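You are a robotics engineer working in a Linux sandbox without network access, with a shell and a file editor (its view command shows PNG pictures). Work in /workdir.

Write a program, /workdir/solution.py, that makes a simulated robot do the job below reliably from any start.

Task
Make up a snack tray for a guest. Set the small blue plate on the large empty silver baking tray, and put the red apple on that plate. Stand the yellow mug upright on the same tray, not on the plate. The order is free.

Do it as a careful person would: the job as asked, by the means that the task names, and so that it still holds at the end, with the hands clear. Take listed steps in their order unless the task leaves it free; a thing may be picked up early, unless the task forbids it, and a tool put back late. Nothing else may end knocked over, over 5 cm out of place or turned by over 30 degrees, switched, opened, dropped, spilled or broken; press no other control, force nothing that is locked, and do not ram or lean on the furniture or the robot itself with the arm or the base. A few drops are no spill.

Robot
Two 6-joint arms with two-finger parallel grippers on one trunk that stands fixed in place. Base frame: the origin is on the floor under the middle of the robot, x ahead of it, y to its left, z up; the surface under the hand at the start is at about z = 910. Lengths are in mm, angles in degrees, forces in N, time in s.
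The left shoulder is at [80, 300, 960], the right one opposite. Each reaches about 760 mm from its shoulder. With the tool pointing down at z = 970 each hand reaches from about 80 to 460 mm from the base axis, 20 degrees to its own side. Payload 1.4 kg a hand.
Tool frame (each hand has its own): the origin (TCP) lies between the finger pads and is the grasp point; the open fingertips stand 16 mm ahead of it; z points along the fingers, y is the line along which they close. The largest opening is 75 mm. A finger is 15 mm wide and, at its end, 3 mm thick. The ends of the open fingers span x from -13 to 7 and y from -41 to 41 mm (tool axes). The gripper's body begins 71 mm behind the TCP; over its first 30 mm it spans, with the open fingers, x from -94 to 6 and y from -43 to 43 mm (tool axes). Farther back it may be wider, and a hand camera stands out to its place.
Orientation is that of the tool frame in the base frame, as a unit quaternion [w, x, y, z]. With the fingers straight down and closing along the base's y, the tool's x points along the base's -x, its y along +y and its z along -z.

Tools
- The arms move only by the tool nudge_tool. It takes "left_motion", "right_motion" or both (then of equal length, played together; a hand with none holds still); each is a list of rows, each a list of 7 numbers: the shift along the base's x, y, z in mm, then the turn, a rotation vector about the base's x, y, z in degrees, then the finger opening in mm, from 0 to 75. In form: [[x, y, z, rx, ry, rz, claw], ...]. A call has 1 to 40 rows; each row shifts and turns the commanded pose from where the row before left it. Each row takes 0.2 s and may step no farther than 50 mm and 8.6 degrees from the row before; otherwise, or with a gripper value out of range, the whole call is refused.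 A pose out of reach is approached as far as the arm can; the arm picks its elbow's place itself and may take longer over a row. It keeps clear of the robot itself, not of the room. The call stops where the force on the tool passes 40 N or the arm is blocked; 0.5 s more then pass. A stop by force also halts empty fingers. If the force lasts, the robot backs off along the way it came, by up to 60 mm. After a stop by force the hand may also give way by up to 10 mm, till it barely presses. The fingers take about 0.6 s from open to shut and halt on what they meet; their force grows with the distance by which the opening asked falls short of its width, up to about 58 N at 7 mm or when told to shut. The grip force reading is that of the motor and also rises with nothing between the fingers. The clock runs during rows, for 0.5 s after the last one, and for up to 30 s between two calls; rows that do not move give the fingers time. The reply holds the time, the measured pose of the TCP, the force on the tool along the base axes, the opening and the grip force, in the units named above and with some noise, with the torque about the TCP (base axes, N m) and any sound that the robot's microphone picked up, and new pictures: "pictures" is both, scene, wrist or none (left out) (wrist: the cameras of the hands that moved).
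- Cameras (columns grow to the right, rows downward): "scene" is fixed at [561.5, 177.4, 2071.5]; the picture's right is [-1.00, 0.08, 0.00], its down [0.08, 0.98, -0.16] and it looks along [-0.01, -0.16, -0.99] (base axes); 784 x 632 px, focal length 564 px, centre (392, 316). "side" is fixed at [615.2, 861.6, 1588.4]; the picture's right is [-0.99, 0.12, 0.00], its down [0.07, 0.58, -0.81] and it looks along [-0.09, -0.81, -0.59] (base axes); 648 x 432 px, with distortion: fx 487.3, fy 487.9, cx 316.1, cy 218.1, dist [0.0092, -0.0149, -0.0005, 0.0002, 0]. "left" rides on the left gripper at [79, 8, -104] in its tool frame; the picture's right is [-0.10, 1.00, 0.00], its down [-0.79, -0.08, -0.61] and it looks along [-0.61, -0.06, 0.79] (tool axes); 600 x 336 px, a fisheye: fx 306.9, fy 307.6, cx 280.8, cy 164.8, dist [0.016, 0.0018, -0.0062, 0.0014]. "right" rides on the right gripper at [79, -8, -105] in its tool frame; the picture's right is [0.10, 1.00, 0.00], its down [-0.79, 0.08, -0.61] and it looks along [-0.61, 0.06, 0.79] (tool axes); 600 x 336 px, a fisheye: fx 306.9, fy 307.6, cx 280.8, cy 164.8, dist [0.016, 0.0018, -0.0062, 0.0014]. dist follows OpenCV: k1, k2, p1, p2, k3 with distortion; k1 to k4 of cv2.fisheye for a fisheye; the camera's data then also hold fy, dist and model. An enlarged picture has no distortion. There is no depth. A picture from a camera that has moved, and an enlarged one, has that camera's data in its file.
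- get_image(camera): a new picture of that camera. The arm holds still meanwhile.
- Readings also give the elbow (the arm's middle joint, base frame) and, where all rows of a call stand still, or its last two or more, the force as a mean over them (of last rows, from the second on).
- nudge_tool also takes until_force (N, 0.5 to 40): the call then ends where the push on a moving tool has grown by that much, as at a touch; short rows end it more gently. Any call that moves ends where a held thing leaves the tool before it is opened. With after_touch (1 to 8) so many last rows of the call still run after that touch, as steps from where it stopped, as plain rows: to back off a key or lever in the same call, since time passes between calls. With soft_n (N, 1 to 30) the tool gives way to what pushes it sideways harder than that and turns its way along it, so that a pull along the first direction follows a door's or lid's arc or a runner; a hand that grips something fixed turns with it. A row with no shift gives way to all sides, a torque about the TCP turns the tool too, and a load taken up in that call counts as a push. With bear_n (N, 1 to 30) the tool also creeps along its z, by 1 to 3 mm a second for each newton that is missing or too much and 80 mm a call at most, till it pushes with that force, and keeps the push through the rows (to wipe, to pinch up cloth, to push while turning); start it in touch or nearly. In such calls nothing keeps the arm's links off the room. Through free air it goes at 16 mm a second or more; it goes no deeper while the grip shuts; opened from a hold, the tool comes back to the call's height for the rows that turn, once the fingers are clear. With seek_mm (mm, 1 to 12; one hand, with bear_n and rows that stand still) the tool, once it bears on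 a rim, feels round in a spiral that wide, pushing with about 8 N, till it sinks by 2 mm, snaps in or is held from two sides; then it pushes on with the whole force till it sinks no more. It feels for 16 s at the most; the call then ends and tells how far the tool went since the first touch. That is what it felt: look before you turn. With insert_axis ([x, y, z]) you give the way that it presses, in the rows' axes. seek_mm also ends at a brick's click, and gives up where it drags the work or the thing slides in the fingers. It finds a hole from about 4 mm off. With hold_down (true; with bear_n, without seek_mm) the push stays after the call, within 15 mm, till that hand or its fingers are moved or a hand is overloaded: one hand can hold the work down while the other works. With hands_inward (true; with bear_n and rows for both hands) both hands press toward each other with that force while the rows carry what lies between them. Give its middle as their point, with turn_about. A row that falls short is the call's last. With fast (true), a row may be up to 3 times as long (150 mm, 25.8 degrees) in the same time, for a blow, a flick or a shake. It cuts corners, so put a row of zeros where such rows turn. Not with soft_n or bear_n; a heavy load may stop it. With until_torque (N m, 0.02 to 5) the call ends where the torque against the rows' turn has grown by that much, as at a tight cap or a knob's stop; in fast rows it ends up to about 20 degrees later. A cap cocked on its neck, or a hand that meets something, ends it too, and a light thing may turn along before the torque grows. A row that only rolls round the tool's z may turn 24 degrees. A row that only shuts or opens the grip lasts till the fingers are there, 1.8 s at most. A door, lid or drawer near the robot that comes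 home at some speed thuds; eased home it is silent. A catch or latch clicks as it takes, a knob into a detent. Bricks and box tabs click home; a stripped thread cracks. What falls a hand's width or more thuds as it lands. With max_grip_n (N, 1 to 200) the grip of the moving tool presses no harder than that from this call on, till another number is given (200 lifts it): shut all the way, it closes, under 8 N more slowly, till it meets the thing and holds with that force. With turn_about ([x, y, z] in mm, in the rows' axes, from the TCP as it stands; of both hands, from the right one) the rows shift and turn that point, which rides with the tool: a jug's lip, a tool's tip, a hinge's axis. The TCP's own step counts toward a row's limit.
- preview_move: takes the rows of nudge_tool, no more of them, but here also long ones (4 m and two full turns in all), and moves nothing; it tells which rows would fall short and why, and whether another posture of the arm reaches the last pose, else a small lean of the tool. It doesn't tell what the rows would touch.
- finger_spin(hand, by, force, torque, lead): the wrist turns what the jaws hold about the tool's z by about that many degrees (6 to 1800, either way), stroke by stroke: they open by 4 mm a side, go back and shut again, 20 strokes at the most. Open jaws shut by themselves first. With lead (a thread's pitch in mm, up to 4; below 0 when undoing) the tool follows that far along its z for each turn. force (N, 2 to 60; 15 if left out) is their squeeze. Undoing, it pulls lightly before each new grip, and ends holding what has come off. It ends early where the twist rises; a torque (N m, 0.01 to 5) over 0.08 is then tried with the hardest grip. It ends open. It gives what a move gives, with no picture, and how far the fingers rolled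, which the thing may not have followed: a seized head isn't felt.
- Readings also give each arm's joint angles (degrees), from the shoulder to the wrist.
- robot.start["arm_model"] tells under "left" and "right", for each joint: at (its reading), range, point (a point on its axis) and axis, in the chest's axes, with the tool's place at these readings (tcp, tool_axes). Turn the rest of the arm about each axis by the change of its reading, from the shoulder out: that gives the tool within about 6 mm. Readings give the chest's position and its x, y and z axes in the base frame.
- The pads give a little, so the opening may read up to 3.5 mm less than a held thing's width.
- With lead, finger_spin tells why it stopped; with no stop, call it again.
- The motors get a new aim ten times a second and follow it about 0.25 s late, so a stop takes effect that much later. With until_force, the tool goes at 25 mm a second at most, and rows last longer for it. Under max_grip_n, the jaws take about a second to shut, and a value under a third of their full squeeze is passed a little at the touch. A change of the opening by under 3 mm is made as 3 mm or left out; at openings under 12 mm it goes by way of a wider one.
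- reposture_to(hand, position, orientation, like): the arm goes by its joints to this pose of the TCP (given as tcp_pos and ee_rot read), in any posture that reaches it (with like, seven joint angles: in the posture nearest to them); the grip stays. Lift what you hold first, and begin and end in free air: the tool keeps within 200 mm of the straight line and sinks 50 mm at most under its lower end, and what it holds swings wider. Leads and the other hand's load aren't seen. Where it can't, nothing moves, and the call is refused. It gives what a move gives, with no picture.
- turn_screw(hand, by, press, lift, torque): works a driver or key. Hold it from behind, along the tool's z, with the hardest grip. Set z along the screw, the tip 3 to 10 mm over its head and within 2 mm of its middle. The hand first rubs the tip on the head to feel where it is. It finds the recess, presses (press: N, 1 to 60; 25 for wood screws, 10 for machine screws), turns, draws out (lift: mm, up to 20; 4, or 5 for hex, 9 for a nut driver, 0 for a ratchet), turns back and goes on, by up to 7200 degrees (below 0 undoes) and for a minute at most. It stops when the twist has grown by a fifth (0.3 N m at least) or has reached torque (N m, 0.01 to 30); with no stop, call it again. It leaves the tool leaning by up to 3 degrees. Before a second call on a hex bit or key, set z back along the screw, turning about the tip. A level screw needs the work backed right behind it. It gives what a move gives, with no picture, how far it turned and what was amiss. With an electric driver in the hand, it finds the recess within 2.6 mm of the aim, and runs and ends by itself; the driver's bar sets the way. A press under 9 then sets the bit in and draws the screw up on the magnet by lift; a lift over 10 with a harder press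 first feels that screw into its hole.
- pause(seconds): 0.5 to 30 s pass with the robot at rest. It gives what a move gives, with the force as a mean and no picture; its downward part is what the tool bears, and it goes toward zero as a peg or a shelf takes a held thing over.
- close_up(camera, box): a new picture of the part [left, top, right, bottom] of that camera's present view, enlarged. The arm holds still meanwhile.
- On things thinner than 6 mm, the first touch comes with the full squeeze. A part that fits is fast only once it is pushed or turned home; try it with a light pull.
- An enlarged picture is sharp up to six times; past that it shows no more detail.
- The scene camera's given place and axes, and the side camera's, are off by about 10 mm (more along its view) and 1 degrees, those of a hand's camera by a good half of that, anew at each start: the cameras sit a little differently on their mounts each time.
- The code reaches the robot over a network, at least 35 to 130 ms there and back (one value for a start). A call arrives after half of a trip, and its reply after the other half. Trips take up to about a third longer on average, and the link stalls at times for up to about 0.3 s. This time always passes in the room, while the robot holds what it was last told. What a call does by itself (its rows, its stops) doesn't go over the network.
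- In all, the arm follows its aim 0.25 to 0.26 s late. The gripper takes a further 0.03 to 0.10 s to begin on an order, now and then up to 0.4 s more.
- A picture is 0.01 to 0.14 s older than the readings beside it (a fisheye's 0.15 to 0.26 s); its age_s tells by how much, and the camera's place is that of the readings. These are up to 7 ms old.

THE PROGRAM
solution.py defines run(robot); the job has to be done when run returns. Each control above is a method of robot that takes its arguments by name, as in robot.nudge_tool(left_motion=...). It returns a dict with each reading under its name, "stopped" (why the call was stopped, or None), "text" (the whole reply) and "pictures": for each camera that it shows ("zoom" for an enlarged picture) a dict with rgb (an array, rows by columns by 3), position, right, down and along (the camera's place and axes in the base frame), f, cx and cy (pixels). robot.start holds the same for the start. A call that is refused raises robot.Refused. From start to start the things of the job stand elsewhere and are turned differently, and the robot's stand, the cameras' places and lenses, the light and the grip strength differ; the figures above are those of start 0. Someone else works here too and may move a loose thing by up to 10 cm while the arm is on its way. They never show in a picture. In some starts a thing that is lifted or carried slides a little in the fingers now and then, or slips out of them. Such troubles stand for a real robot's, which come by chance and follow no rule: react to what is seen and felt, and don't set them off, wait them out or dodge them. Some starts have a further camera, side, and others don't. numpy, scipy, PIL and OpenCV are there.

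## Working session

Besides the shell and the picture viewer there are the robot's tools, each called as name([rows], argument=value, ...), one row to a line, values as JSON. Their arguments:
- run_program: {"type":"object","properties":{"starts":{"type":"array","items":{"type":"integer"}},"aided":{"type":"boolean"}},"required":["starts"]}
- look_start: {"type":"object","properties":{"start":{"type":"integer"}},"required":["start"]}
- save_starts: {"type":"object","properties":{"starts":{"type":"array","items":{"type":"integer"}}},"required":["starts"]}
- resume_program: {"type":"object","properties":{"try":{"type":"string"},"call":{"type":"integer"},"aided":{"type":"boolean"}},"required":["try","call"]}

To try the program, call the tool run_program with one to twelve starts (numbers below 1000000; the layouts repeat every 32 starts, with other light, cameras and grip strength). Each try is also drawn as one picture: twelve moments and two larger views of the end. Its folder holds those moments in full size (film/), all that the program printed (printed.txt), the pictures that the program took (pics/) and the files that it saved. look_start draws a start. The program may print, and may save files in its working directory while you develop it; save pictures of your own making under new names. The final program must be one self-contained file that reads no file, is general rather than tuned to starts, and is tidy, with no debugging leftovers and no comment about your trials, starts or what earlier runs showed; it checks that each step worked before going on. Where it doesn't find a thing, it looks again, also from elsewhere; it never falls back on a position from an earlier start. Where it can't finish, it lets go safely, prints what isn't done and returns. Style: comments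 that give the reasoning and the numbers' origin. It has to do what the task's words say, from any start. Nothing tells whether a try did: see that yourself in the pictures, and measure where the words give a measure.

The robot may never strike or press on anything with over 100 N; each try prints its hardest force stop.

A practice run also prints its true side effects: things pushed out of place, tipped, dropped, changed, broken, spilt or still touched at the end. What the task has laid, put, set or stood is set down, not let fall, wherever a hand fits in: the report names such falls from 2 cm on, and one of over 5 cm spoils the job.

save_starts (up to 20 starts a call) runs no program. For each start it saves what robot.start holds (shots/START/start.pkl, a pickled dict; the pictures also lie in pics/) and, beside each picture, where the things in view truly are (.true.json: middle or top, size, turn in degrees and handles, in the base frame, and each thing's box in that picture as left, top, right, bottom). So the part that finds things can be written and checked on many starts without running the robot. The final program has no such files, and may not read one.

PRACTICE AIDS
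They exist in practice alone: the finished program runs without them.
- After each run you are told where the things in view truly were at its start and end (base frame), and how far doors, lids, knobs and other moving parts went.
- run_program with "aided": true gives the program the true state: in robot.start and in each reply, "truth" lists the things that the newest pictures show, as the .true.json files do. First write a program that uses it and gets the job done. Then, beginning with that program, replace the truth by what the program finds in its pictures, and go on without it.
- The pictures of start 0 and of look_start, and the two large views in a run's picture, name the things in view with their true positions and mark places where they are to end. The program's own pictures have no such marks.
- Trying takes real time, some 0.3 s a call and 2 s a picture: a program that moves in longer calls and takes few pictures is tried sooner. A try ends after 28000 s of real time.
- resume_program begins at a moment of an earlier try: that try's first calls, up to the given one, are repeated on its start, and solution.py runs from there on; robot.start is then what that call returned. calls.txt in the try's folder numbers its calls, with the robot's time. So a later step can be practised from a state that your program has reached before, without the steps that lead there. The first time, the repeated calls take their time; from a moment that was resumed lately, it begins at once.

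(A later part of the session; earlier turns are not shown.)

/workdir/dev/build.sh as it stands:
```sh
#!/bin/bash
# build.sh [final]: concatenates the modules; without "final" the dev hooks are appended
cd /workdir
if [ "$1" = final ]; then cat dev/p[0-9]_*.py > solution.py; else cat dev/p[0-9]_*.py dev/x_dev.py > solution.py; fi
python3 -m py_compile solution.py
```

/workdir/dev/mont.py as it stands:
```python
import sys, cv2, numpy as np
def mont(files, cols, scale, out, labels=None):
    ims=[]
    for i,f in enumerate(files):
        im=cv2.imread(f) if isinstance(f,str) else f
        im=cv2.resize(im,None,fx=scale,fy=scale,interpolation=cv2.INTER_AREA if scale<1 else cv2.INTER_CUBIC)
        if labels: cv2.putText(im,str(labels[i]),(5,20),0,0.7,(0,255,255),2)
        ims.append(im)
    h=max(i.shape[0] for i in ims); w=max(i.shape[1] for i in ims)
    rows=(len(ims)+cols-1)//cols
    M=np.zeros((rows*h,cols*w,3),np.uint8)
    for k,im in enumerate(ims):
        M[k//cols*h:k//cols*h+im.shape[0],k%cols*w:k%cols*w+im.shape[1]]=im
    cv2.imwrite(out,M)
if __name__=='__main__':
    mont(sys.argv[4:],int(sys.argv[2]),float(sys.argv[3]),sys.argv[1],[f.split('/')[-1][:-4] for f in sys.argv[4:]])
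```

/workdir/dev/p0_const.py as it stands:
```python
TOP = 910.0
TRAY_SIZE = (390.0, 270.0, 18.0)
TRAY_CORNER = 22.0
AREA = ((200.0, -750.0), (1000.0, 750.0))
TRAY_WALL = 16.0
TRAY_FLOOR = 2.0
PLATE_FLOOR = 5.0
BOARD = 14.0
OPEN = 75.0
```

View /workdir/view/a.png

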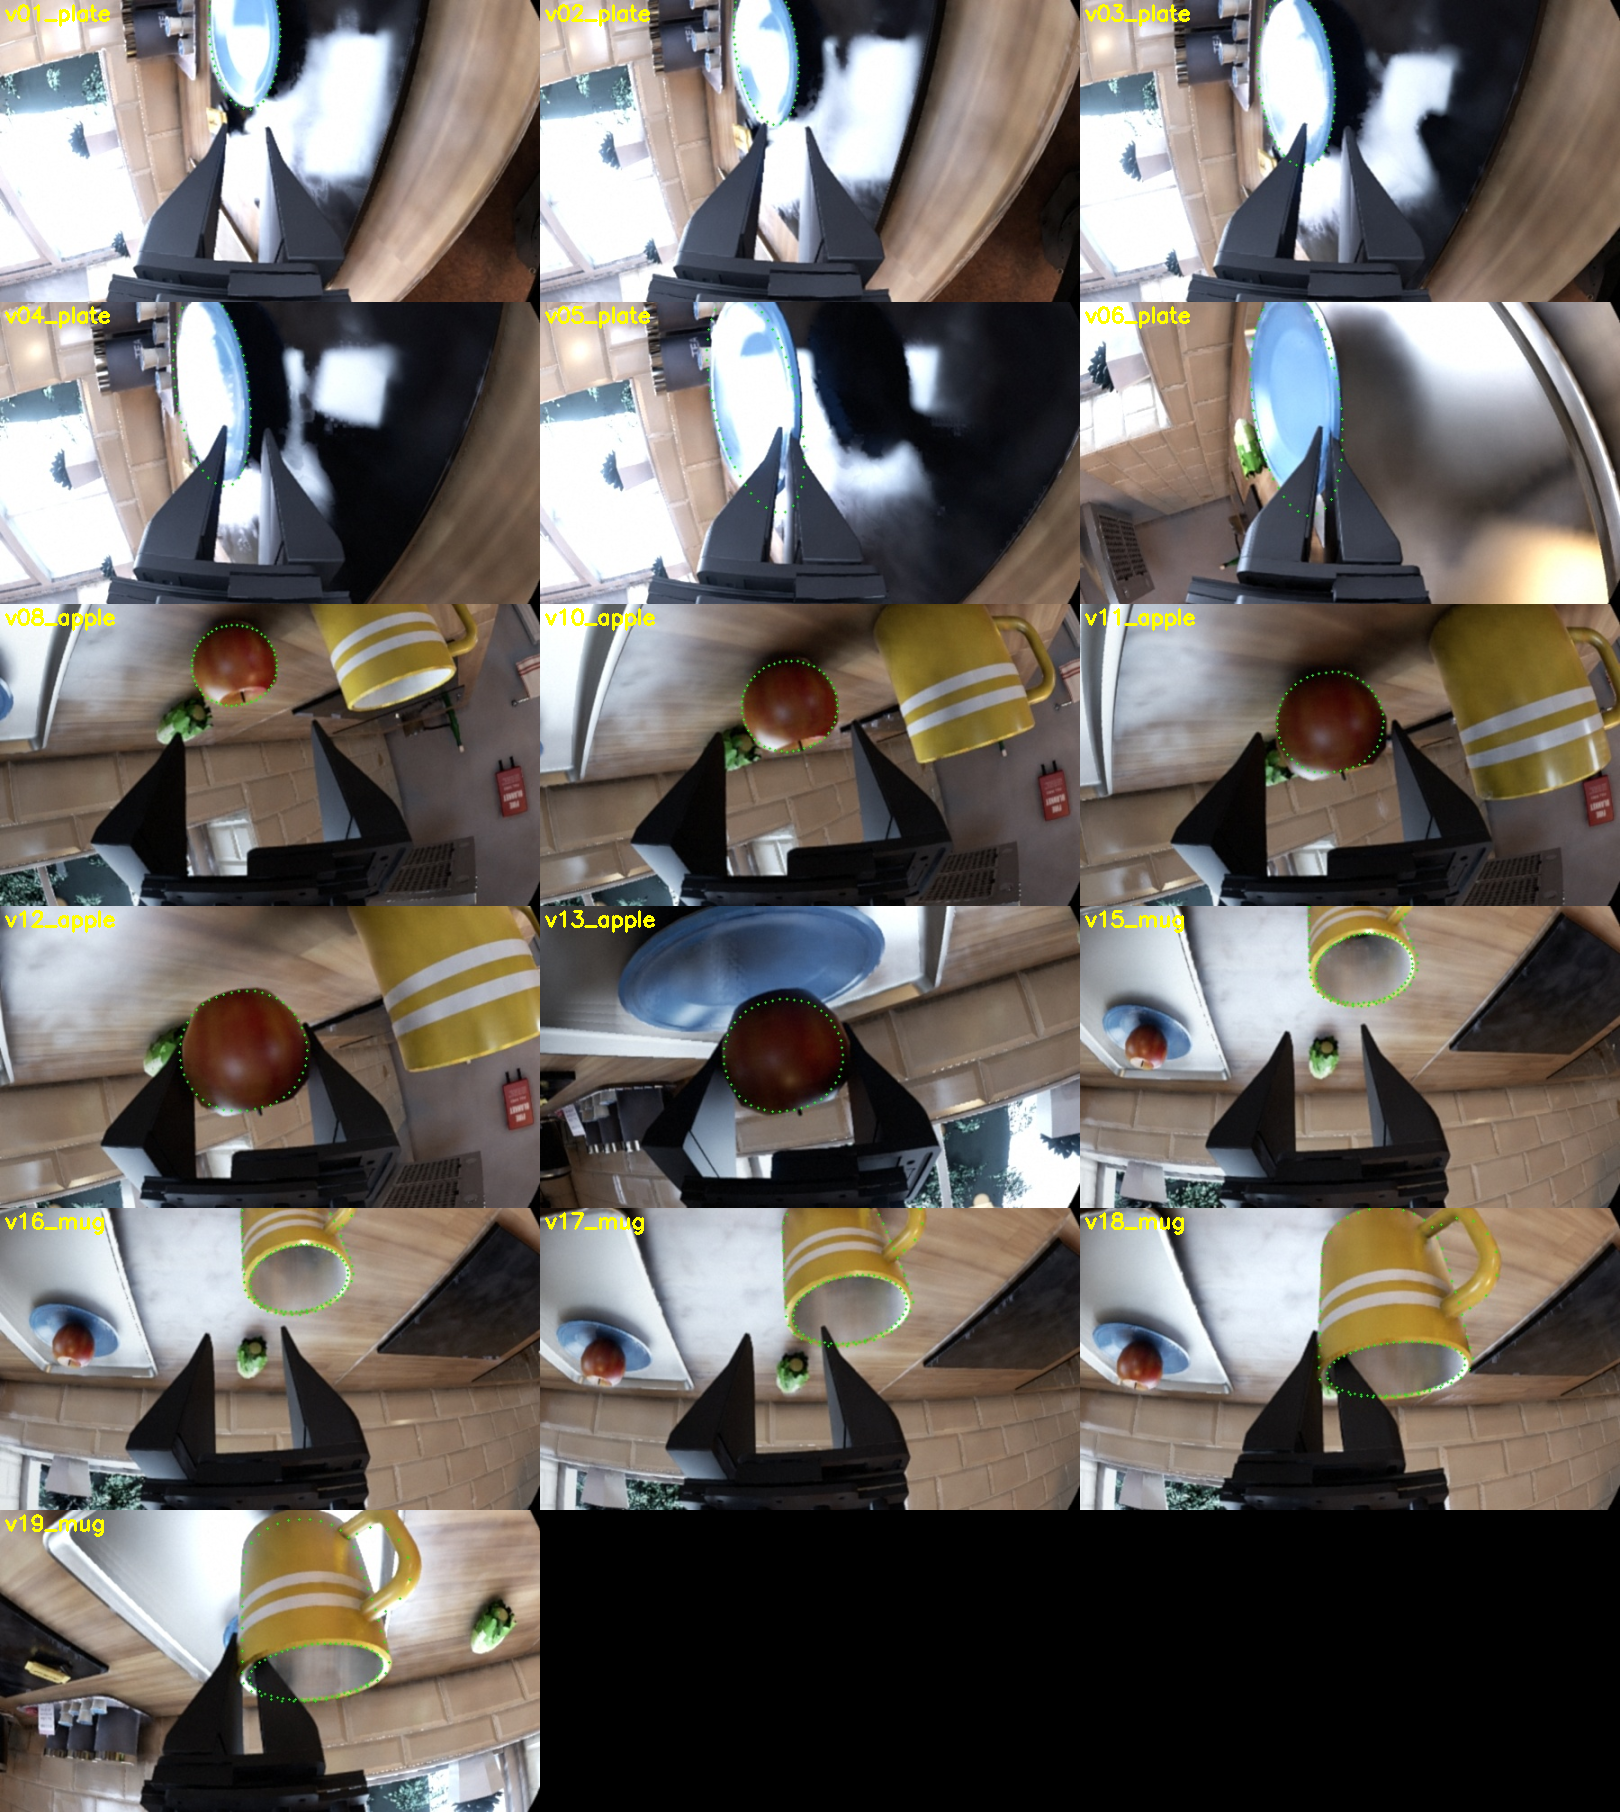

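```bash
cd /workdir; sed -i 's/TRAY_FLOOR = 2.0/TRAY_FLOOR = 4.0/' dev/p0_const.py; dev/build.sh
```

```text
(no output)
```

run_program(starts=[1,2,3,4,5,6,7,8], aided=true)

```text
start 1: the program ran to its end; ended at 170 s after 123 calls; force stops 1, the hardest at 40 N; side effects: none; picture: runs/007_start1/film.png
truly, at the start (base frame, mm): small plate middle [517.0, -316.0, 934.0], turned -127.0 degrees; baking tray middle [530.0, 84.0, 919.0], turned -5.0 degrees; eating apple middle [651.0, 392.0, 940.0], turned 123.0 degrees; mug middle [477.0, 426.0, 956.0], turned -99.0 degrees; granite worktop saver middle [580.0, -300.0, 917.0], turned -178.0 degrees; wrapped biscuit middle [663.0, -168.0, 937.0], turned -160.0 degrees; wrapped biscuit middle [665.0, -165.0, 928.0], turned -120.0 degrees; crockery cupboard left door middle [394.0, 362.0, 498.0], turned to 0.0 degrees (shut 0.0, open 100.0); crockery cupboard right door middle [394.0, -154.0, 498.0], turned to 0.0 degrees (shut 0.0, open 88.0)
truly, at the end (base frame, mm): small plate middle [565.0, 104.0, 924.0], turned -87.0 degrees; baking tray middle [530.0, 84.0, 919.0], turned -5.0 degrees; eating apple middle [568.0, 118.0, 949.0], turned 84.0 degrees; mug middle [414.0, 64.0, 960.0], turned -161.0 degrees; granite worktop saver middle [580.0, -300.0, 917.0], turned -178.0 degrees
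truly, parts that move: crockery cupboard left door turns from 0 (shut) to 100 (open) degrees: 0 at the start, 0 to 0 on the way, 0 at the end; crockery cupboard right door turns from 0 (shut) to 88 (open) degrees: 0 at the start, 0 to 0 on the way, 0 at the end
the left arm stopped: stopped in row 2 (left hand): the force on the tool passed its limit at 40 N (the readings are from after the stop); the commanded pose is now the measured one
The snack tray is made up.

start 2: the program ran to its end; ended at 179 s after 131 calls; force stops 0; side effects: mug tipped; baking sheet was pushed out of place; picture: runs/007_start2/film.png
truly, at the start (base frame, mm): small plate middle [571.0, -424.0, 934.0], turned -117.0 degrees; baking tray middle [580.0, 20.0, 919.0], turned -180.0 degrees; eating apple middle [713.0, 282.0, 940.0], turned 2.0 degrees; mug middle [458.0, 321.0, 956.0], turned -90.0 degrees; granite worktop saver middle [580.0, -400.0, 917.0], turned -178.0 degrees; crockery cupboard left door middle [394.0, 262.0, 498.0], turned to 0.0 degrees (shut 0.0, open 100.0); sink cupboard left door middle [132.0, -612.0, 498.0], turned to 0.0 degrees (shut 0.0, open 84.0)
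truly, at the end (base frame, mm): small plate middle [628.0, -5.0, 924.0], turned -60.0 degrees; baking tray middle [603.0, -29.0, 919.0], turned -169.0 degrees; eating apple middle [623.0, 1.0, 949.0], turned -33.0 degrees; mug middle [434.0, 126.0, 946.0], turned 174.0 degrees; granite worktop saver middle [580.0, -400.0, 917.0], turned -178.0 degrees
truly, parts that move: crockery cupboard left door turns from 0 (shut) to 100 (open) degrees: 0 at the start, 0 to 0 on the way, 0 at the end; sink cupboard left door turns from 0 (shut) to 84 (open) degrees: 0 at the start, 0 to 0 on the way, 0 at the end
the left arm stopped: stopped in row 1 (left hand): the held thing left the tool; the commanded pose is now the measured one
the mug is not to be seen
the mug is not to be seen
the mug is not to be seen
the mug is not to be seen
the mug is not to be seen
Not done: mug

start 3: the program ran to its end; ended at 147 s after 107 calls; force stops 0; side effects: none; picture: runs/007_start3/film.png
truly, at the start (base frame, mm): small plate middle [511.0, -333.0, 934.0], turned 89.0 degrees; baking tray middle [544.0, 107.0, 919.0], turned -167.0 degrees; eating apple middle [642.0, 465.0, 940.0], turned -62.0 degrees; mug middle [433.0, 380.0, 956.0], turned -133.0 degrees; granite worktop saver middle [580.0, -300.0, 917.0], turned -178.0 degrees; crockery cupboard left door middle [394.0, 362.0, 498.0], turned to 0.0 degrees (shut 0.0, open 100.0); teapot lid middle [628.0, -695.0, 1037.0], turned -180.0 degrees; teapot middle [622.0, -698.0, 969.0], turned -152.0 degrees
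truly, at the end (base frame, mm): small plate middle [583.0, 143.0, 924.0], turned 134.0 degrees; baking tray middle [544.0, 107.0, 919.0], turned -167.0 degrees; eating apple middle [580.0, 138.0, 949.0], turned -75.0 degrees; mug middle [424.0, 59.0, 960.0], turned 169.0 degrees; granite worktop saver middle [580.0, -300.0, 917.0], turned -178.0 degrees
truly, parts that move: crockery cupboard left door turns from 0 (shut) to 100 (open) degrees: 0 at the start, 0 to 0 on the way, 0 at the end
The snack tray is made up.

start 4: the program ran to its end; ended at 180 s after 133 calls; force stops 0; side effects: none; picture: runs/007_start4/film.png
truly, at the start (base frame, mm): small plate middle [580.0, -427.0, 934.0], turned -141.0 degrees; baking tray middle [565.0, 60.0, 919.0], turned -1.0 degrees; eating apple middle [668.0, 354.0, 940.0], turned 100.0 degrees; mug middle [554.0, 283.0, 956.0], turned 85.0 degrees; granite worktop saver middle [580.0, -400.0, 917.0], turned -178.0 degrees; wrapped biscuit middle [663.0, -268.0, 937.0], turned -160.0 degrees; wrapped biscuit middle [665.0, -265.0, 928.0], turned -120.0 degrees; crockery cupboard left door middle [394.0, 262.0, 498.0], turned to 0.0 degrees (shut 0.0, open 100.0); crockery cupboard right door middle [394.0, -254.0, 498.0], turned to 0.0 degrees (shut 0.0, open 88.0)
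truly, at the end (base frame, mm): small plate middle [597.0, 70.0, 924.0], turned -96.0 degrees; baking tray middle [565.0, 60.0, 919.0], turned -1.0 degrees; eating apple middle [603.0, 64.0, 949.0], turned 89.0 degrees; mug middle [450.0, 37.0, 960.0], turned 65.0 degrees; granite worktop saver middle [580.0, -400.0, 917.0], turned -178.0 degrees
truly, parts that move: crockery cupboard left door turns from 0 (shut) to 100 (open) degrees: 0 at the start, 0 to 0 on the way, 0 at the end; crockery cupboard right door turns from 0 (shut) to 88 (open) degrees: 0 at the start, 0 to 0 on the way, 0 at the end
the mug is not to be seen
the mug is not to be seen
the mug is not to be seen
the mug is not to be seen
the mug is not to be seen
Not done: mug

start 5: the program ran to its end; ended at 143 s after 111 calls; force stops 0; side effects: none; picture: runs/007_start5/film.png
truly, at the start (base frame, mm): small plate middle [514.0, -345.0, 934.0], turned -165.0 degrees; baking tray middle [574.0, 45.0, 919.0], turned -93.0 degrees; eating apple middle [637.0, 393.0, 940.0], turned -114.0 degrees; mug middle [507.0, 353.0, 956.0], turned 150.0 degrees; granite worktop saver middle [580.0, -400.0, 917.0], turned -178.0 degrees; crockery cupboard left door middle [394.0, 262.0, 498.0], turned to 0.0 degrees (shut 0.0, open 100.0); sink cupboard left door middle [132.0, -612.0, 498.0], turned to 0.0 degrees (shut 0.0, open 84.0); wrapped biscuit middle [663.0, -268.0, 937.0], turned -160.0 degrees; wrapped biscuit middle [665.0, -265.0, 928.0], turned -120.0 degrees
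truly, at the end (base frame, mm): small plate middle [577.0, 16.0, 924.0], turned -110.0 degrees; baking tray middle [574.0, 45.0, 919.0], turned -93.0 degrees; eating apple middle [577.0, 14.0, 949.0], turned -152.0 degrees; mug middle [515.0, 164.0, 960.0], turned 141.0 degrees; granite worktop saver middle [580.0, -400.0, 917.0], turned -178.0 degrees
truly, parts that move: crockery cupboard left door turns from 0 (shut) to 100 (open) degrees: 0 at the start, 0 to 0 on the way, 0 at the end; sink cupboard left door turns from 0 (shut) to 84 (open) degrees: 0 at the start, 0 to 0 on the way, 0 at the end
The snack tray is made up.

start 6: the program ran to its end; ended at 171 s after 128 calls; force stops 0; side effects: none; picture: runs/007_start6/film.png
truly, at the start (base frame, mm): small plate middle [479.0, -501.0, 934.0], turned 8.0 degrees; baking tray middle [538.0, 1.0, 919.0], turned 2.0 degrees; eating apple middle [688.0, 198.0, 940.0], turned -167.0 degrees; mug middle [392.0, 253.0, 956.0], turned -22.0 degrees; granite worktop saver middle [530.0, -450.0, 917.0], turned -178.0 degrees; wrapped biscuit middle [613.0, -318.0, 937.0], turned -160.0 degrees; wrapped biscuit middle [615.0, -315.0, 928.0], turned -120.0 degrees; lettuce heart middle [728.0, 320.0, 933.0], turned -180.0 degrees
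truly, at the end (base frame, mm): small plate middle [583.0, 23.0, 924.0], turned 68.0 degrees; baking tray middle [538.0, 1.0, 919.0], turned 2.0 degrees; eating apple middle [586.0, 25.0, 949.0], turned 180.0 degrees; mug middle [438.0, 34.0, 960.0], turned -54.0 degrees; granite worktop saver middle [530.0, -450.0, 917.0], turned -178.0 degrees; wrapped biscuit middle [613.0, -318.0, 937.0], turned -160.0 degrees; wrapped biscuit middle [615.0, -315.0, 928.0], turned -120.0 degrees
the left arm stopped: stopped in row 3 (left hand): the arm was blocked (upper arm on something outside); the commanded pose is now the measured one
The snack tray is made up.

start 7: the program ran to its end; ended at 169 s after 126 calls; force stops 0; side effects: none; picture: runs/007_start7/film.png
truly, at the start (base frame, mm): small plate middle [509.0, -349.0, 934.0], turned -64.0 degrees; baking tray middle [520.0, 65.0, 919.0], turned 12.0 degrees; eating apple middle [642.0, 406.0, 940.0], turned -149.0 degrees; mug middle [513.0, 437.0, 956.0], turned 143.0 degrees; granite worktop saver middle [580.0, -350.0, 917.0], turned -178.0 degrees; crockery cupboard left door middle [394.0, 312.0, 498.0], turned to 0.0 degrees (shut 0.0, open 100.0); sink cupboard left door middle [132.0, -562.0, 498.0], turned to 0.0 degrees (shut 0.0, open 84.0)
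truly, at the end (base frame, mm): small plate middle [574.0, 74.0, 924.0], turned -14.0 degrees; baking tray middle [520.0, 65.0, 919.0], turned 12.0 degrees; eating apple middle [572.0, 85.0, 949.0], turned 170.0 degrees; mug middle [433.0, 46.0, 960.0], turned 96.0 degrees; granite worktop saver middle [580.0, -350.0, 917.0], turned -178.0 degrees
truly, parts that move: crockery cupboard left door turns from 0 (shut) to 100 (open) degrees: 0 at the start, 0 to 0 on the way, 0 at the end; sink cupboard left door turns from 0 (shut) to 84 (open) degrees: 0 at the start, 0 to 0 on the way, 0 at the end
the plate has moved
The snack tray is made up.

start 8: the program ran to its end; ended at 143 s after 111 calls; force stops 0; side effects: none; picture: runs/007_start8/film.png
truly, at the start (base frame, mm): small plate middle [499.0, -373.0, 934.0], turned -134.0 degrees; baking tray middle [574.0, 77.0, 919.0], turned 165.0 degrees; eating apple middle [679.0, 328.0, 940.0], turned -127.0 degrees; mug middle [485.0, 386.0, 956.0], turned -80.0 degrees; granite worktop saver middle [530.0, -350.0, 917.0], turned -178.0 degrees; teapot lid middle [578.0, -745.0, 1037.0], turned -180.0 degrees; lettuce heart middle [728.0, 420.0, 933.0], turned -180.0 degrees
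truly, at the end (base frame, mm): small plate middle [595.0, 98.0, 924.0], turned -84.0 degrees; baking tray middle [574.0, 77.0, 919.0], turned 165.0 degrees; eating apple middle [599.0, 101.0, 949.0], turned -166.0 degrees; mug middle [447.0, 55.0, 960.0], turned -138.0 degrees; granite worktop saver middle [530.0, -350.0, 917.0], turned -178.0 degrees; wrapped biscuit middle [613.0, -218.0, 937.0], turned -160.0 degrees
The snack tray is made up.
```

```bash
cd /workdir; echo ==1; grep -n -B14 -A6 TROUBLE runs/007_start1/log.txt | cut -c1-220; echo ==2; sed -n '/PLAN mug/,$p' runs/007_start2/log.txt | cut -c1-220 | head -40
```

```text
==1
21-49    settle [519.3  50.1 937. ] err [1.  0.5 0.3] [-0.  -0.   0.1] sag [ 0.  -0.6 -0.5 -2.4 -0.3 -0.3]
22-49   LOWER to [519.3  50.1 915. ] tilt 60.0 yaw 38
23-50      down 931.3 [519.   49.2 930.4] [0.6, -0.4, 1.5]
24-51      down 925.3 [518.7  49.3 925.2] [0.9, 0.8, 3.0]
25-52      down 919.3 [519.1  49.5 920.9] [0.7, 0.3, 1.8]
26-53      down 913.3 [520.4  51.5 920.4] [-1.5, -2.4, 1.6]
27-54      down 907.3 [522.4  52.6 919.2] [-0.1, -0.6, 3.0]
28-56    grip 20.0 19.8 0.0 [523.8  53.  922.5]
29-64    move 24 to [ 222.5 -394.  1064.3] tilt 33.0 err [-3.9  3.8  0.2] zmax 1064.0
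30-64 v7 SURVEY tray [518.8  73.7 910. ] -5 m0.77 | plate [553.8  94.9 914. ] m0.94 | mug [471.4 439.2 910. ] m0.87 h-100 | apple [643.6 385.6 910. ] m1.00 clutter 126
31-64 PLAN apple mug_first False cost 0.17 tilt 37.0 yaw 18 y [-0.3  0.9  0. ]
32-73    move 13 to [ 591.8  368.4 1025.1] tilt 36.0 err [-0.4  4.8 -9.4] zmax 1103.0
33-73  v8 locate apple [667.2 397.2 930.4] d [23.6 11.6 20.4] up [-0. -0.] m0.77 v1.00 tool [-33.1  -3.   90.8] T[651. 392. 940.] tilt0 yaw123
34-77    TEXT ['stopped in row 2 (left hand): the force on the tool passed its limit at 40 N (the readings are from after the stop); the commanded pose is now the measured one']
35:77 TROUBLE the left arm stopped: stopped in row 2 (left hand): the force on the tool passed its limit at 40 N (the readings are from after the stop); the commanded pose is now the measured one
36-78    grip 75.0 74.9 0.1 [596.2 374.6 948.9]
37-84    move 14 to [ 222.5  393.8 1064.3] tilt 28.0 err [-23.  -12.6  -1.6] zmax 1112.0
38-84 v9 SURVEY tray [518.7  73.8 910. ] -5 m0.77 | plate [553.8  94.9 914. ] m0.94 | mug [471.3 439.2 910. ] m0.87 h-100 | apple [643.6 385.6 910. ] m1.00 clutter 126
39-84 PLAN apple mug_first False cost 0.22 tilt 46.0 yaw 19 y [-0.3  0.9  0. ]
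40-91    move 13 to [ 606.1  376.1 1036.1] tilt 46.0 err [ 1.3 -5.2 -5.5] zmax 1095.0
41-92  v10 locate apple [658.6 395.1 935.5] d [-8.6 -2.1  5.1] up [-0. -0.] m0.76 v1.00 tool [ 8.4  5.6 85.9] T[651. 392. 940.] tilt0 yaw123
==2
108 PLAN mug mug_first False cost 0.04 tilt 26.0 yaw 6 y [-0.1  1.   0. ]
112  v15 locate mug [465.2 340.8 910.9] d [ 3.3 -0.6 -4.5] up [-0.6 -0.7] m0.91 v0.83 tool [ 32.5 -38.1 126.9] T[458. 339. 956.] tilt0 yaw-90
114    settle [ 436.5  374.4 1070.4] err [ 0.5  0.3 -0.8] [-0.1  0.5  0.3] sag [ 0.1 -0.3  0.  -0.3 -0.2  0.2]
114  v16 locate mug [468.1 340.8 910.5] d [ 2.9  0.  -0.4] up [-2.1 -0.6] m0.91 v0.86 tool [ 27.3 -38.  113.2] T[458. 339. 956.] tilt0 yaw-90
116    settle [ 444.9  375.7 1032.5] err [-0.7  0.5 -0.2] [ 0.2  0.  -0.1] sag [-0.   0.2 -0.3 -0.  -0.  -0.1]
117  v17 locate mug [467.3 340.6 910.7] d [-0.8 -0.2  0.2] up [-2.3 -0.7] m0.87 v0.80 tool [ 20.4 -39.1  74.9] T[458. 339. 956.] tilt0 yaw-90
117    settle [ 443.7  375.3 1032.8] err [ 0.5  0.9 -0.5] [ 0.1  0.2 -0.1] sag [-0.   0.2 -0.3 -0.  -0.  -0.1]
120    settle [454.7 376.8 992.3] err [ 0.9 -0.7 -1.5] [-0.2 -0.1 -0.2] sag [ 0.  -0.  -0.1 -0.1  0.2 -0.4]
121    grip 0.0 6.0 58.4 [455.4 375.9 989.4]
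124    settle [ 455.4  376.6 1021.6] err [-0.1  1.6  0.9] [-0.1  0.1  0.2] sag [-0.2 -0.5 -0.9 -1.  -0.5 -0.1]
125  v18 locate mug [466.  338.5 947.4] d [-1.4 -4.2  4.9] up [-2.   2.7] m0.84 v0.64 tool [  9.9 -38.1  28.1] T[460.4 339.  992. ] tilt4 yaw-88
129    move 14 to [ 493.9  101.2 1023.8] tilt 24.0 err [-2.6 29.9  3.4] zmax 1024.0
132    settle [ 493.9  101.2 1023.8] err [-1.  20.3  3.7] [ 5.7 -0.8  2. ] sag [-3.6  1.6 -0.2 -7.  -7.  -6.1]
133  v19 locate mug NONE T[473.8 116.1 961. ] tilt17 yaw-123
137    settle [ 493.9  101.2 1013.8] err [ 5.  18.9  9.1] [ 5.5 -2.6  2.9] sag [-3.3  4.8  1.3 -7.  -7.  -5.9]
137   LOWER to [493.9 101.2 991.8] tilt 27.0 yaw -29
137      down 1016.9 [ 499.2  120.2 1022.6] [-2.8, 12.5, 18.2]
138      down 1010.9 [ 499.4  120.1 1022.3] [-1.5, 12.0, 18.1]
139      down 1004.9 [ 501.1  119.3 1022. ] [-1.5, 11.5, 21.3]
140      down 998.9 [ 500.6  119.5 1021.6] [-6.2, 13.1, 20.2]
141      down 992.9 [ 500.3  119.9 1021.3] [-3.4, 12.8, 23.9]
142      down 986.9 [ 500.   119.6 1019.3] [-3.2, 12.6, 27.0]
142      down 980.9 [ 499.6  120.1 1016.2] [-5.6, 12.6, 26.3]
143      down 974.9 [ 499.3  120.3 1015.7] [-5.8, 13.3, 28.8]
144      down 968.9 [ 534.1   87.9 1014.6] [1.4, 7.8, 18.5]
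145    TEXT ['stopped in row 1 (left hand): the held thing left the tool; the commanded pose is now the measured one']
145 TROUBLE the left arm stopped: stopped in row 1 (left hand): the held thing left the tool; the commanded pose is now the measured one
146    grip 40.0 40.1 0.0 [496.5  38.9 938.2]
153    move 17 to [ 222.6  393.9 1064.3] tilt 33.0 err [2.4 1.2 2.4] zmax 1076.0
153 v20 SURVEY tray [594.7 -38.9 910. ] 11 m0.63 | plate [618.7 -12.8 914. ] m0.90 | apple [614.6  -3.1 919. ] m1.00 clutter 290
153 TROUBLE the mug is not to be seen
155    grip 40.0 40.1 0.1 [ 224.9  395.1 1066.6]
158 v21 SURVEY tray [594.3 -38.  910. ] 10 m0.69 | plate [618.7 -12.8 914. ] m0.90 | apple [614.7  -3.  919. ] m1.00 clutter 291
158 TROUBLE the mug is not to be seen
160    grip 40.0 40.1 0.1 [ 223.1  391.8 1068. ]
163 v22 SURVEY tray [594.6 -38.7 910. ] 11 m0.67 | plate [618.6 -12.8 914. ] m0.91 | apple [614.6  -3.1 919. ] m1.00 clutter 295
163 TROUBLE the mug is not to be seen
165    grip 40.0 40.1 0.0 [ 221.8  393.5 1068.9]
168 v23 SURVEY tray [594.7 -38.5 910. ] 11 m0.67 | plate [618.6 -12.9 914. ] m0.90 | apple [614.7  -3.1 919. ] m1.00 clutter 294
168 TROUBLE the mug is not to be seen
```

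View /workdir/runs/007_start2/film.png

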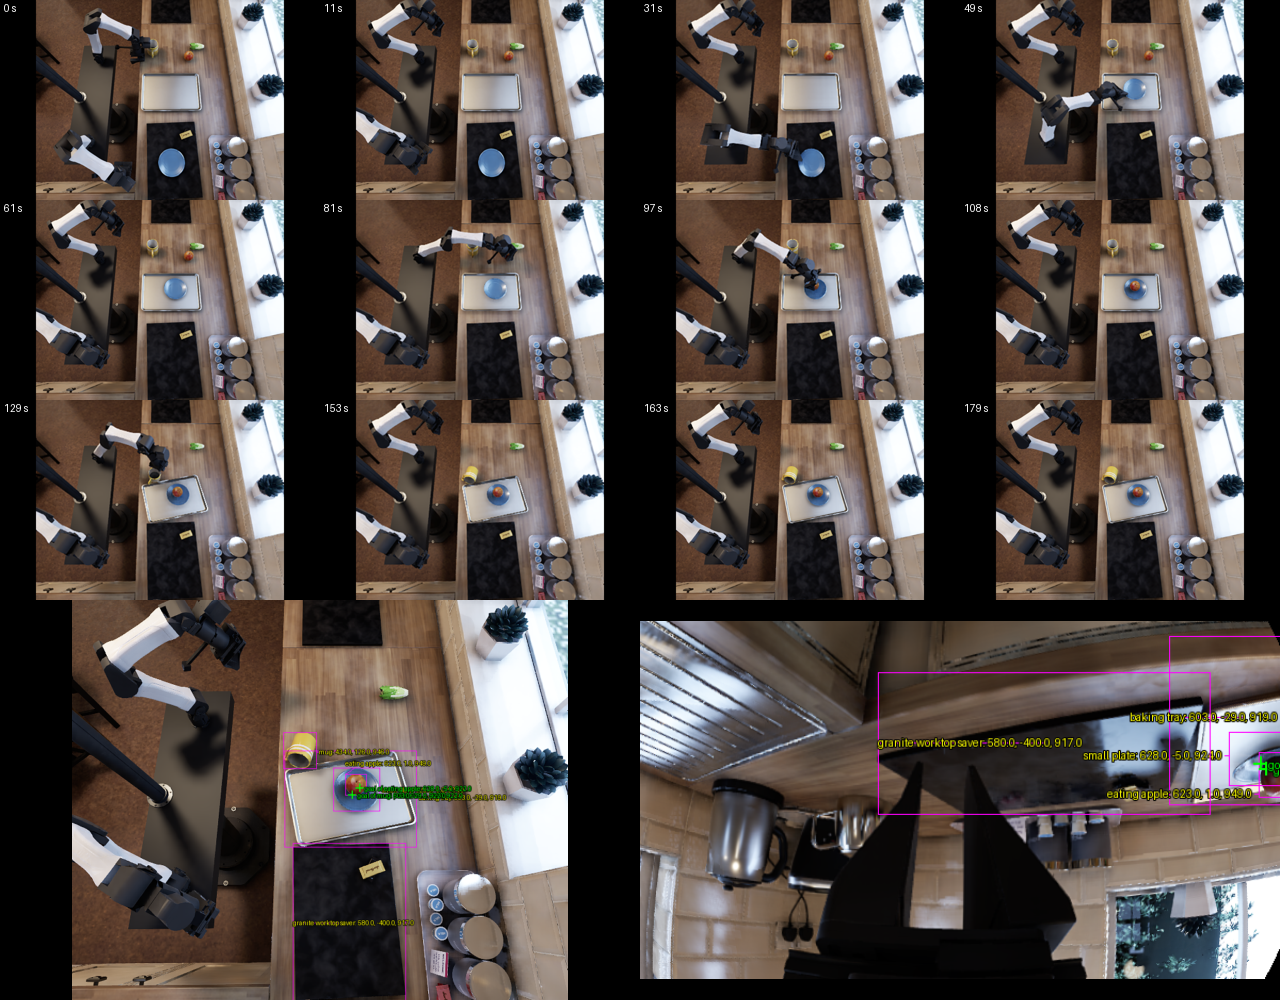

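```bash
cd /workdir; R=runs/007_start2; python3 dev/mont.py view/a.png 3 0.9 $R/v17* $R/v18* $R/v19* runs/007_start1/v08* runs/007_start1/v10* runs/007_start1/v13*; sed -n '/PLAN apple/,$p' runs/007_start1/log.txt | cut -c1-200 | head -40 | tail -30; echo ==6; grep -B8 -A6 TROUBLE runs/007_start6/log.txt | cut -c1-220
```

```text
92  v10 locate apple [658.6 395.1 935.5] d [-8.6 -2.1  5.1] up [-0. -0.] m0.76 v1.00 tool [ 8.4  5.6 85.9] T[651. 392. 940.] tilt0 yaw123
94    settle [ 597.5  373.9 1026.2] err [-0.8 -0.6  1.9] [ 0.1 -0.3 -0.1] sag [ 0.2  0.9 -0.1 -0.1 -0.5  0.3]
95  v11 locate apple [658.  396.4 937.1] d [-0.7  1.3  1.5] up [-0. -0.] m0.64 v1.00 tool [-1.5  1.2 89.2] T[651. 392. 940.] tilt0 yaw123
98    settle [ 622.  384. 1002.] err [ 0.3 -0.1  1.6] [-0.   0.  -0.2] sag [ 0.   1.   0.2 -0.3 -0.3  0.4]
99  v12 locate apple [656.5 398.2 934.6] d [-1.4  1.8 -2.4] up [-0. -0.] m0.69 v1.00 tool [ 2.2  2.5 53.6] T[651. 392. 940.] tilt0 yaw123
101    settle [638.2 391.9 981.6] err [ 0.1 -0.3  1.2] [ 0.  -0.2 -0.2] sag [-0.   1.6 -1.1  0.3 -0.1 -0. ]
102  v13 locate apple [659.9 400.7 927.6] d [ 3.4  2.5 -7. ] up [-0. -0.] m0.84 v1.00 tool [ 2.1  1.7 34.3] T[651. 392. 940.] tilt0 yaw123
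104    settle [641.6 394.4 974.6] err [-0.8 -0.3 -6.5] [-0.1  0.7  0. ] sag [ 0.   0.5 -0.4  0.1 -0.2  0.4]
106    settle [656.6 399.6 959.3] err [-1.1  1.   0.2] [0.2 0.2 0.1] sag [-0.   1.3 -0.7  0.3 -0.3  0.2]
108    grip 0.0 62.1 30.5 [655.7 400.3 959. ]
111    settle [656.4 399.7 992.3] err [0.5 1.3 1.9] [-0.1 -0.  -0. ] sag [-0.   0.5 -0.2 -0.7  0.1  0. ]
112  v14 locate apple [653.8 401.5 964.4] d [-7.7  0.5  2. ] up [-0.3  0.3] m0.89 v0.63 tool [ 1.7  1.6 -2.4] T[649. 392. 972.] tilt0 yaw123
116    move 15 to [572.3 107.5 998.2] tilt 45.0 err [-1.4  0.1 -3. ] zmax 998.0
117    settle [572.3 107.5 998.2] err [ 0.8 -0.2  0.1] [-0.  -0.  -0.3] sag [-0.   0.2  0.1 -1.2  0.1  0.4]
118  v15 locate apple [579.4 103.3 970. ] d [ 8.4 -6.5  1.2] up [-0.  0.] m0.75 v0.63 tool [-6.2 -1.4  4.1] T[571. 116. 978.] tilt1 yaw83
119    settle [563.9 114.  987. ] err [-0.6 -0.4 -2.6] [ 0.2  0.2 -0.1] sag [ 0.1  0.  -0.2 -1.1  0.   0.3]
119   LOWER to [563.9 114.  965. ] tilt 46.0 yaw -20
120      down 978.4 [563.2 113.7 978.3] [5.4, -2.3, 0.8]
120      down 972.4 [563.2 114.4 971.3] [-2.5, 1.6, -1.6]
121      down 966.4 [563.9 113.9 968.3] [2.5, -1.7, 1.9]
122      down 960.4 [566.8 112.8 968.4] [5.5, -2.9, 5.5]
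123      down 954.4 [569.8 112.  968. ] [3.8, -1.8, 4.1]
125    grip 75.0 74.9 0.1 [569.4 111.5 969.5]
130    move 14 to [ 222.5  393.8 1064.3] tilt 33.0 err [-0.4  0.2  7.3] zmax 1071.0
130 v16 SURVEY tray [518.7  73.9 910. ] -5 m0.76 | plate [554.4  94.7 914. ] m0.93 | mug [471.2 439.2 910. ] m0.87 h-95 | apple [559.  111.6 919. ] m1.00 clutter 130
130 PLAN mug mug_first False cost 0.08 tilt 26.0 yaw 30 y [-0.5  0.9  0. ]
135  v17 locate mug [495.3 457.5 927.1] d [ 7.7  3.2 -0.5] up [-5.1  0. ] m0.93 v0.72 tool [ 47.8 -37.1 120. ] T[479.8 443.8 956. ] tilt0 yaw-99
137    settle [ 442.   478.9 1082.4] err [-0.7  0.4 -2.6] [0.2 0.3 0.4] sag [-0.   0.6  1.  -0.6 -0.6  0.4]
138  v18 locate mug [495.9 461.4 925.7] d [ 0.6  3.9 -1.4] up [-6.5 -1.6] m0.85 v0.86 tool [ 27.1 -37.2 112. ] T[479.8 443.8 956. ] tilt0 yaw-99
140    settle [ 450.4  483.5 1044.4] err [0.7 0.2 0.4] [ 0.  -0.2  0. ] sag [-0.1  0.6  0.9 -0.5 -0.2  0.3]
==6
61 PLAN apple mug_first False cost 0.19 tilt 43.0 yaw -10 y [0.2 1.  0. ]
68    move 15 to [ 612.2  207.2 1019. ] tilt 43.0 err [-0.5  0.5 -3.8] zmax 1097.0
70  v8 locate apple [695.2 193.4 916.7] d [22.4 -3.6  6.7] up [-0. -0.] m0.76 v1.00 tool [-16.   -1.5 107.8] T[688. 198. 940.] tilt0 yaw-167
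71    settle [ 634.6  203.6 1010.7] err [1.2 0.8 0.9] [ 0.1 -0.4 -0.4] sag [ 0.   0.5 -0.8  0.5  0.   0.1]
72  v9 locate apple [693.4 196.4 918.2] d [-1.8  3.   1.5] up [-0. -0.] m0.76 v1.00 tool [ 1.5  1.9 86.1] T[688. 198. 940.] tilt0 yaw-167
74    settle [657.6 202.4 985.2] err [ 0.2 -0.2 -0.7] [ 0.3  0.2 -0.3] sag [0.2 0.1 0.  0.1 0.1 0. ]
74  v10 locate apple [699.4 196.6 912.2] d [ 6.   0.2 -6. ] up [-0. -0.] m0.79 v1.00 tool [-1.9  1.4 59.7] T[688. 198. 940.] tilt0 yaw-167
77    TEXT ['stopped in row 3 (left hand): the arm was blocked (upper arm on something outside); the commanded pose is now the measured one']
77 TROUBLE the left arm stopped: stopped in row 3 (left hand): the arm was blocked (upper arm on something outside); the commanded pose is now the measured one
79    grip 75.0 75.0 0.0 [657.3 200.8 936.4]
85    move 16 to [ 222.6  393.8 1064.5] tilt 34.0 err [-0.5 -0.1  8.5] zmax 1090.0
85 v11 SURVEY tray [520.2  -2.1 910. ] 3 m0.64 | plate [564.9  19.1 914. ] m0.84 | mug [358.1 261.8 910. ] m0.76 h-25 | apple [672.8 197.  910. ] m1.00 clutter 133
85 PLAN apple mug_first False cost 0.23 tilt 49.0 yaw -10 y [0.2 1.  0. ]
92    move 15 to [ 628.5  204.6 1018.9] tilt 48.0 err [-1.6  6.3 -5. ] zmax 1098.0
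93  v12 locate apple [693.6 193.1 917.3] d [-1.6 -0.3  0.6] up [-0.  0.] m0.76 v1.00 tool [ 4.1 -5.9 95.7] T[688. 198. 940.] tilt0 yaw-167
```

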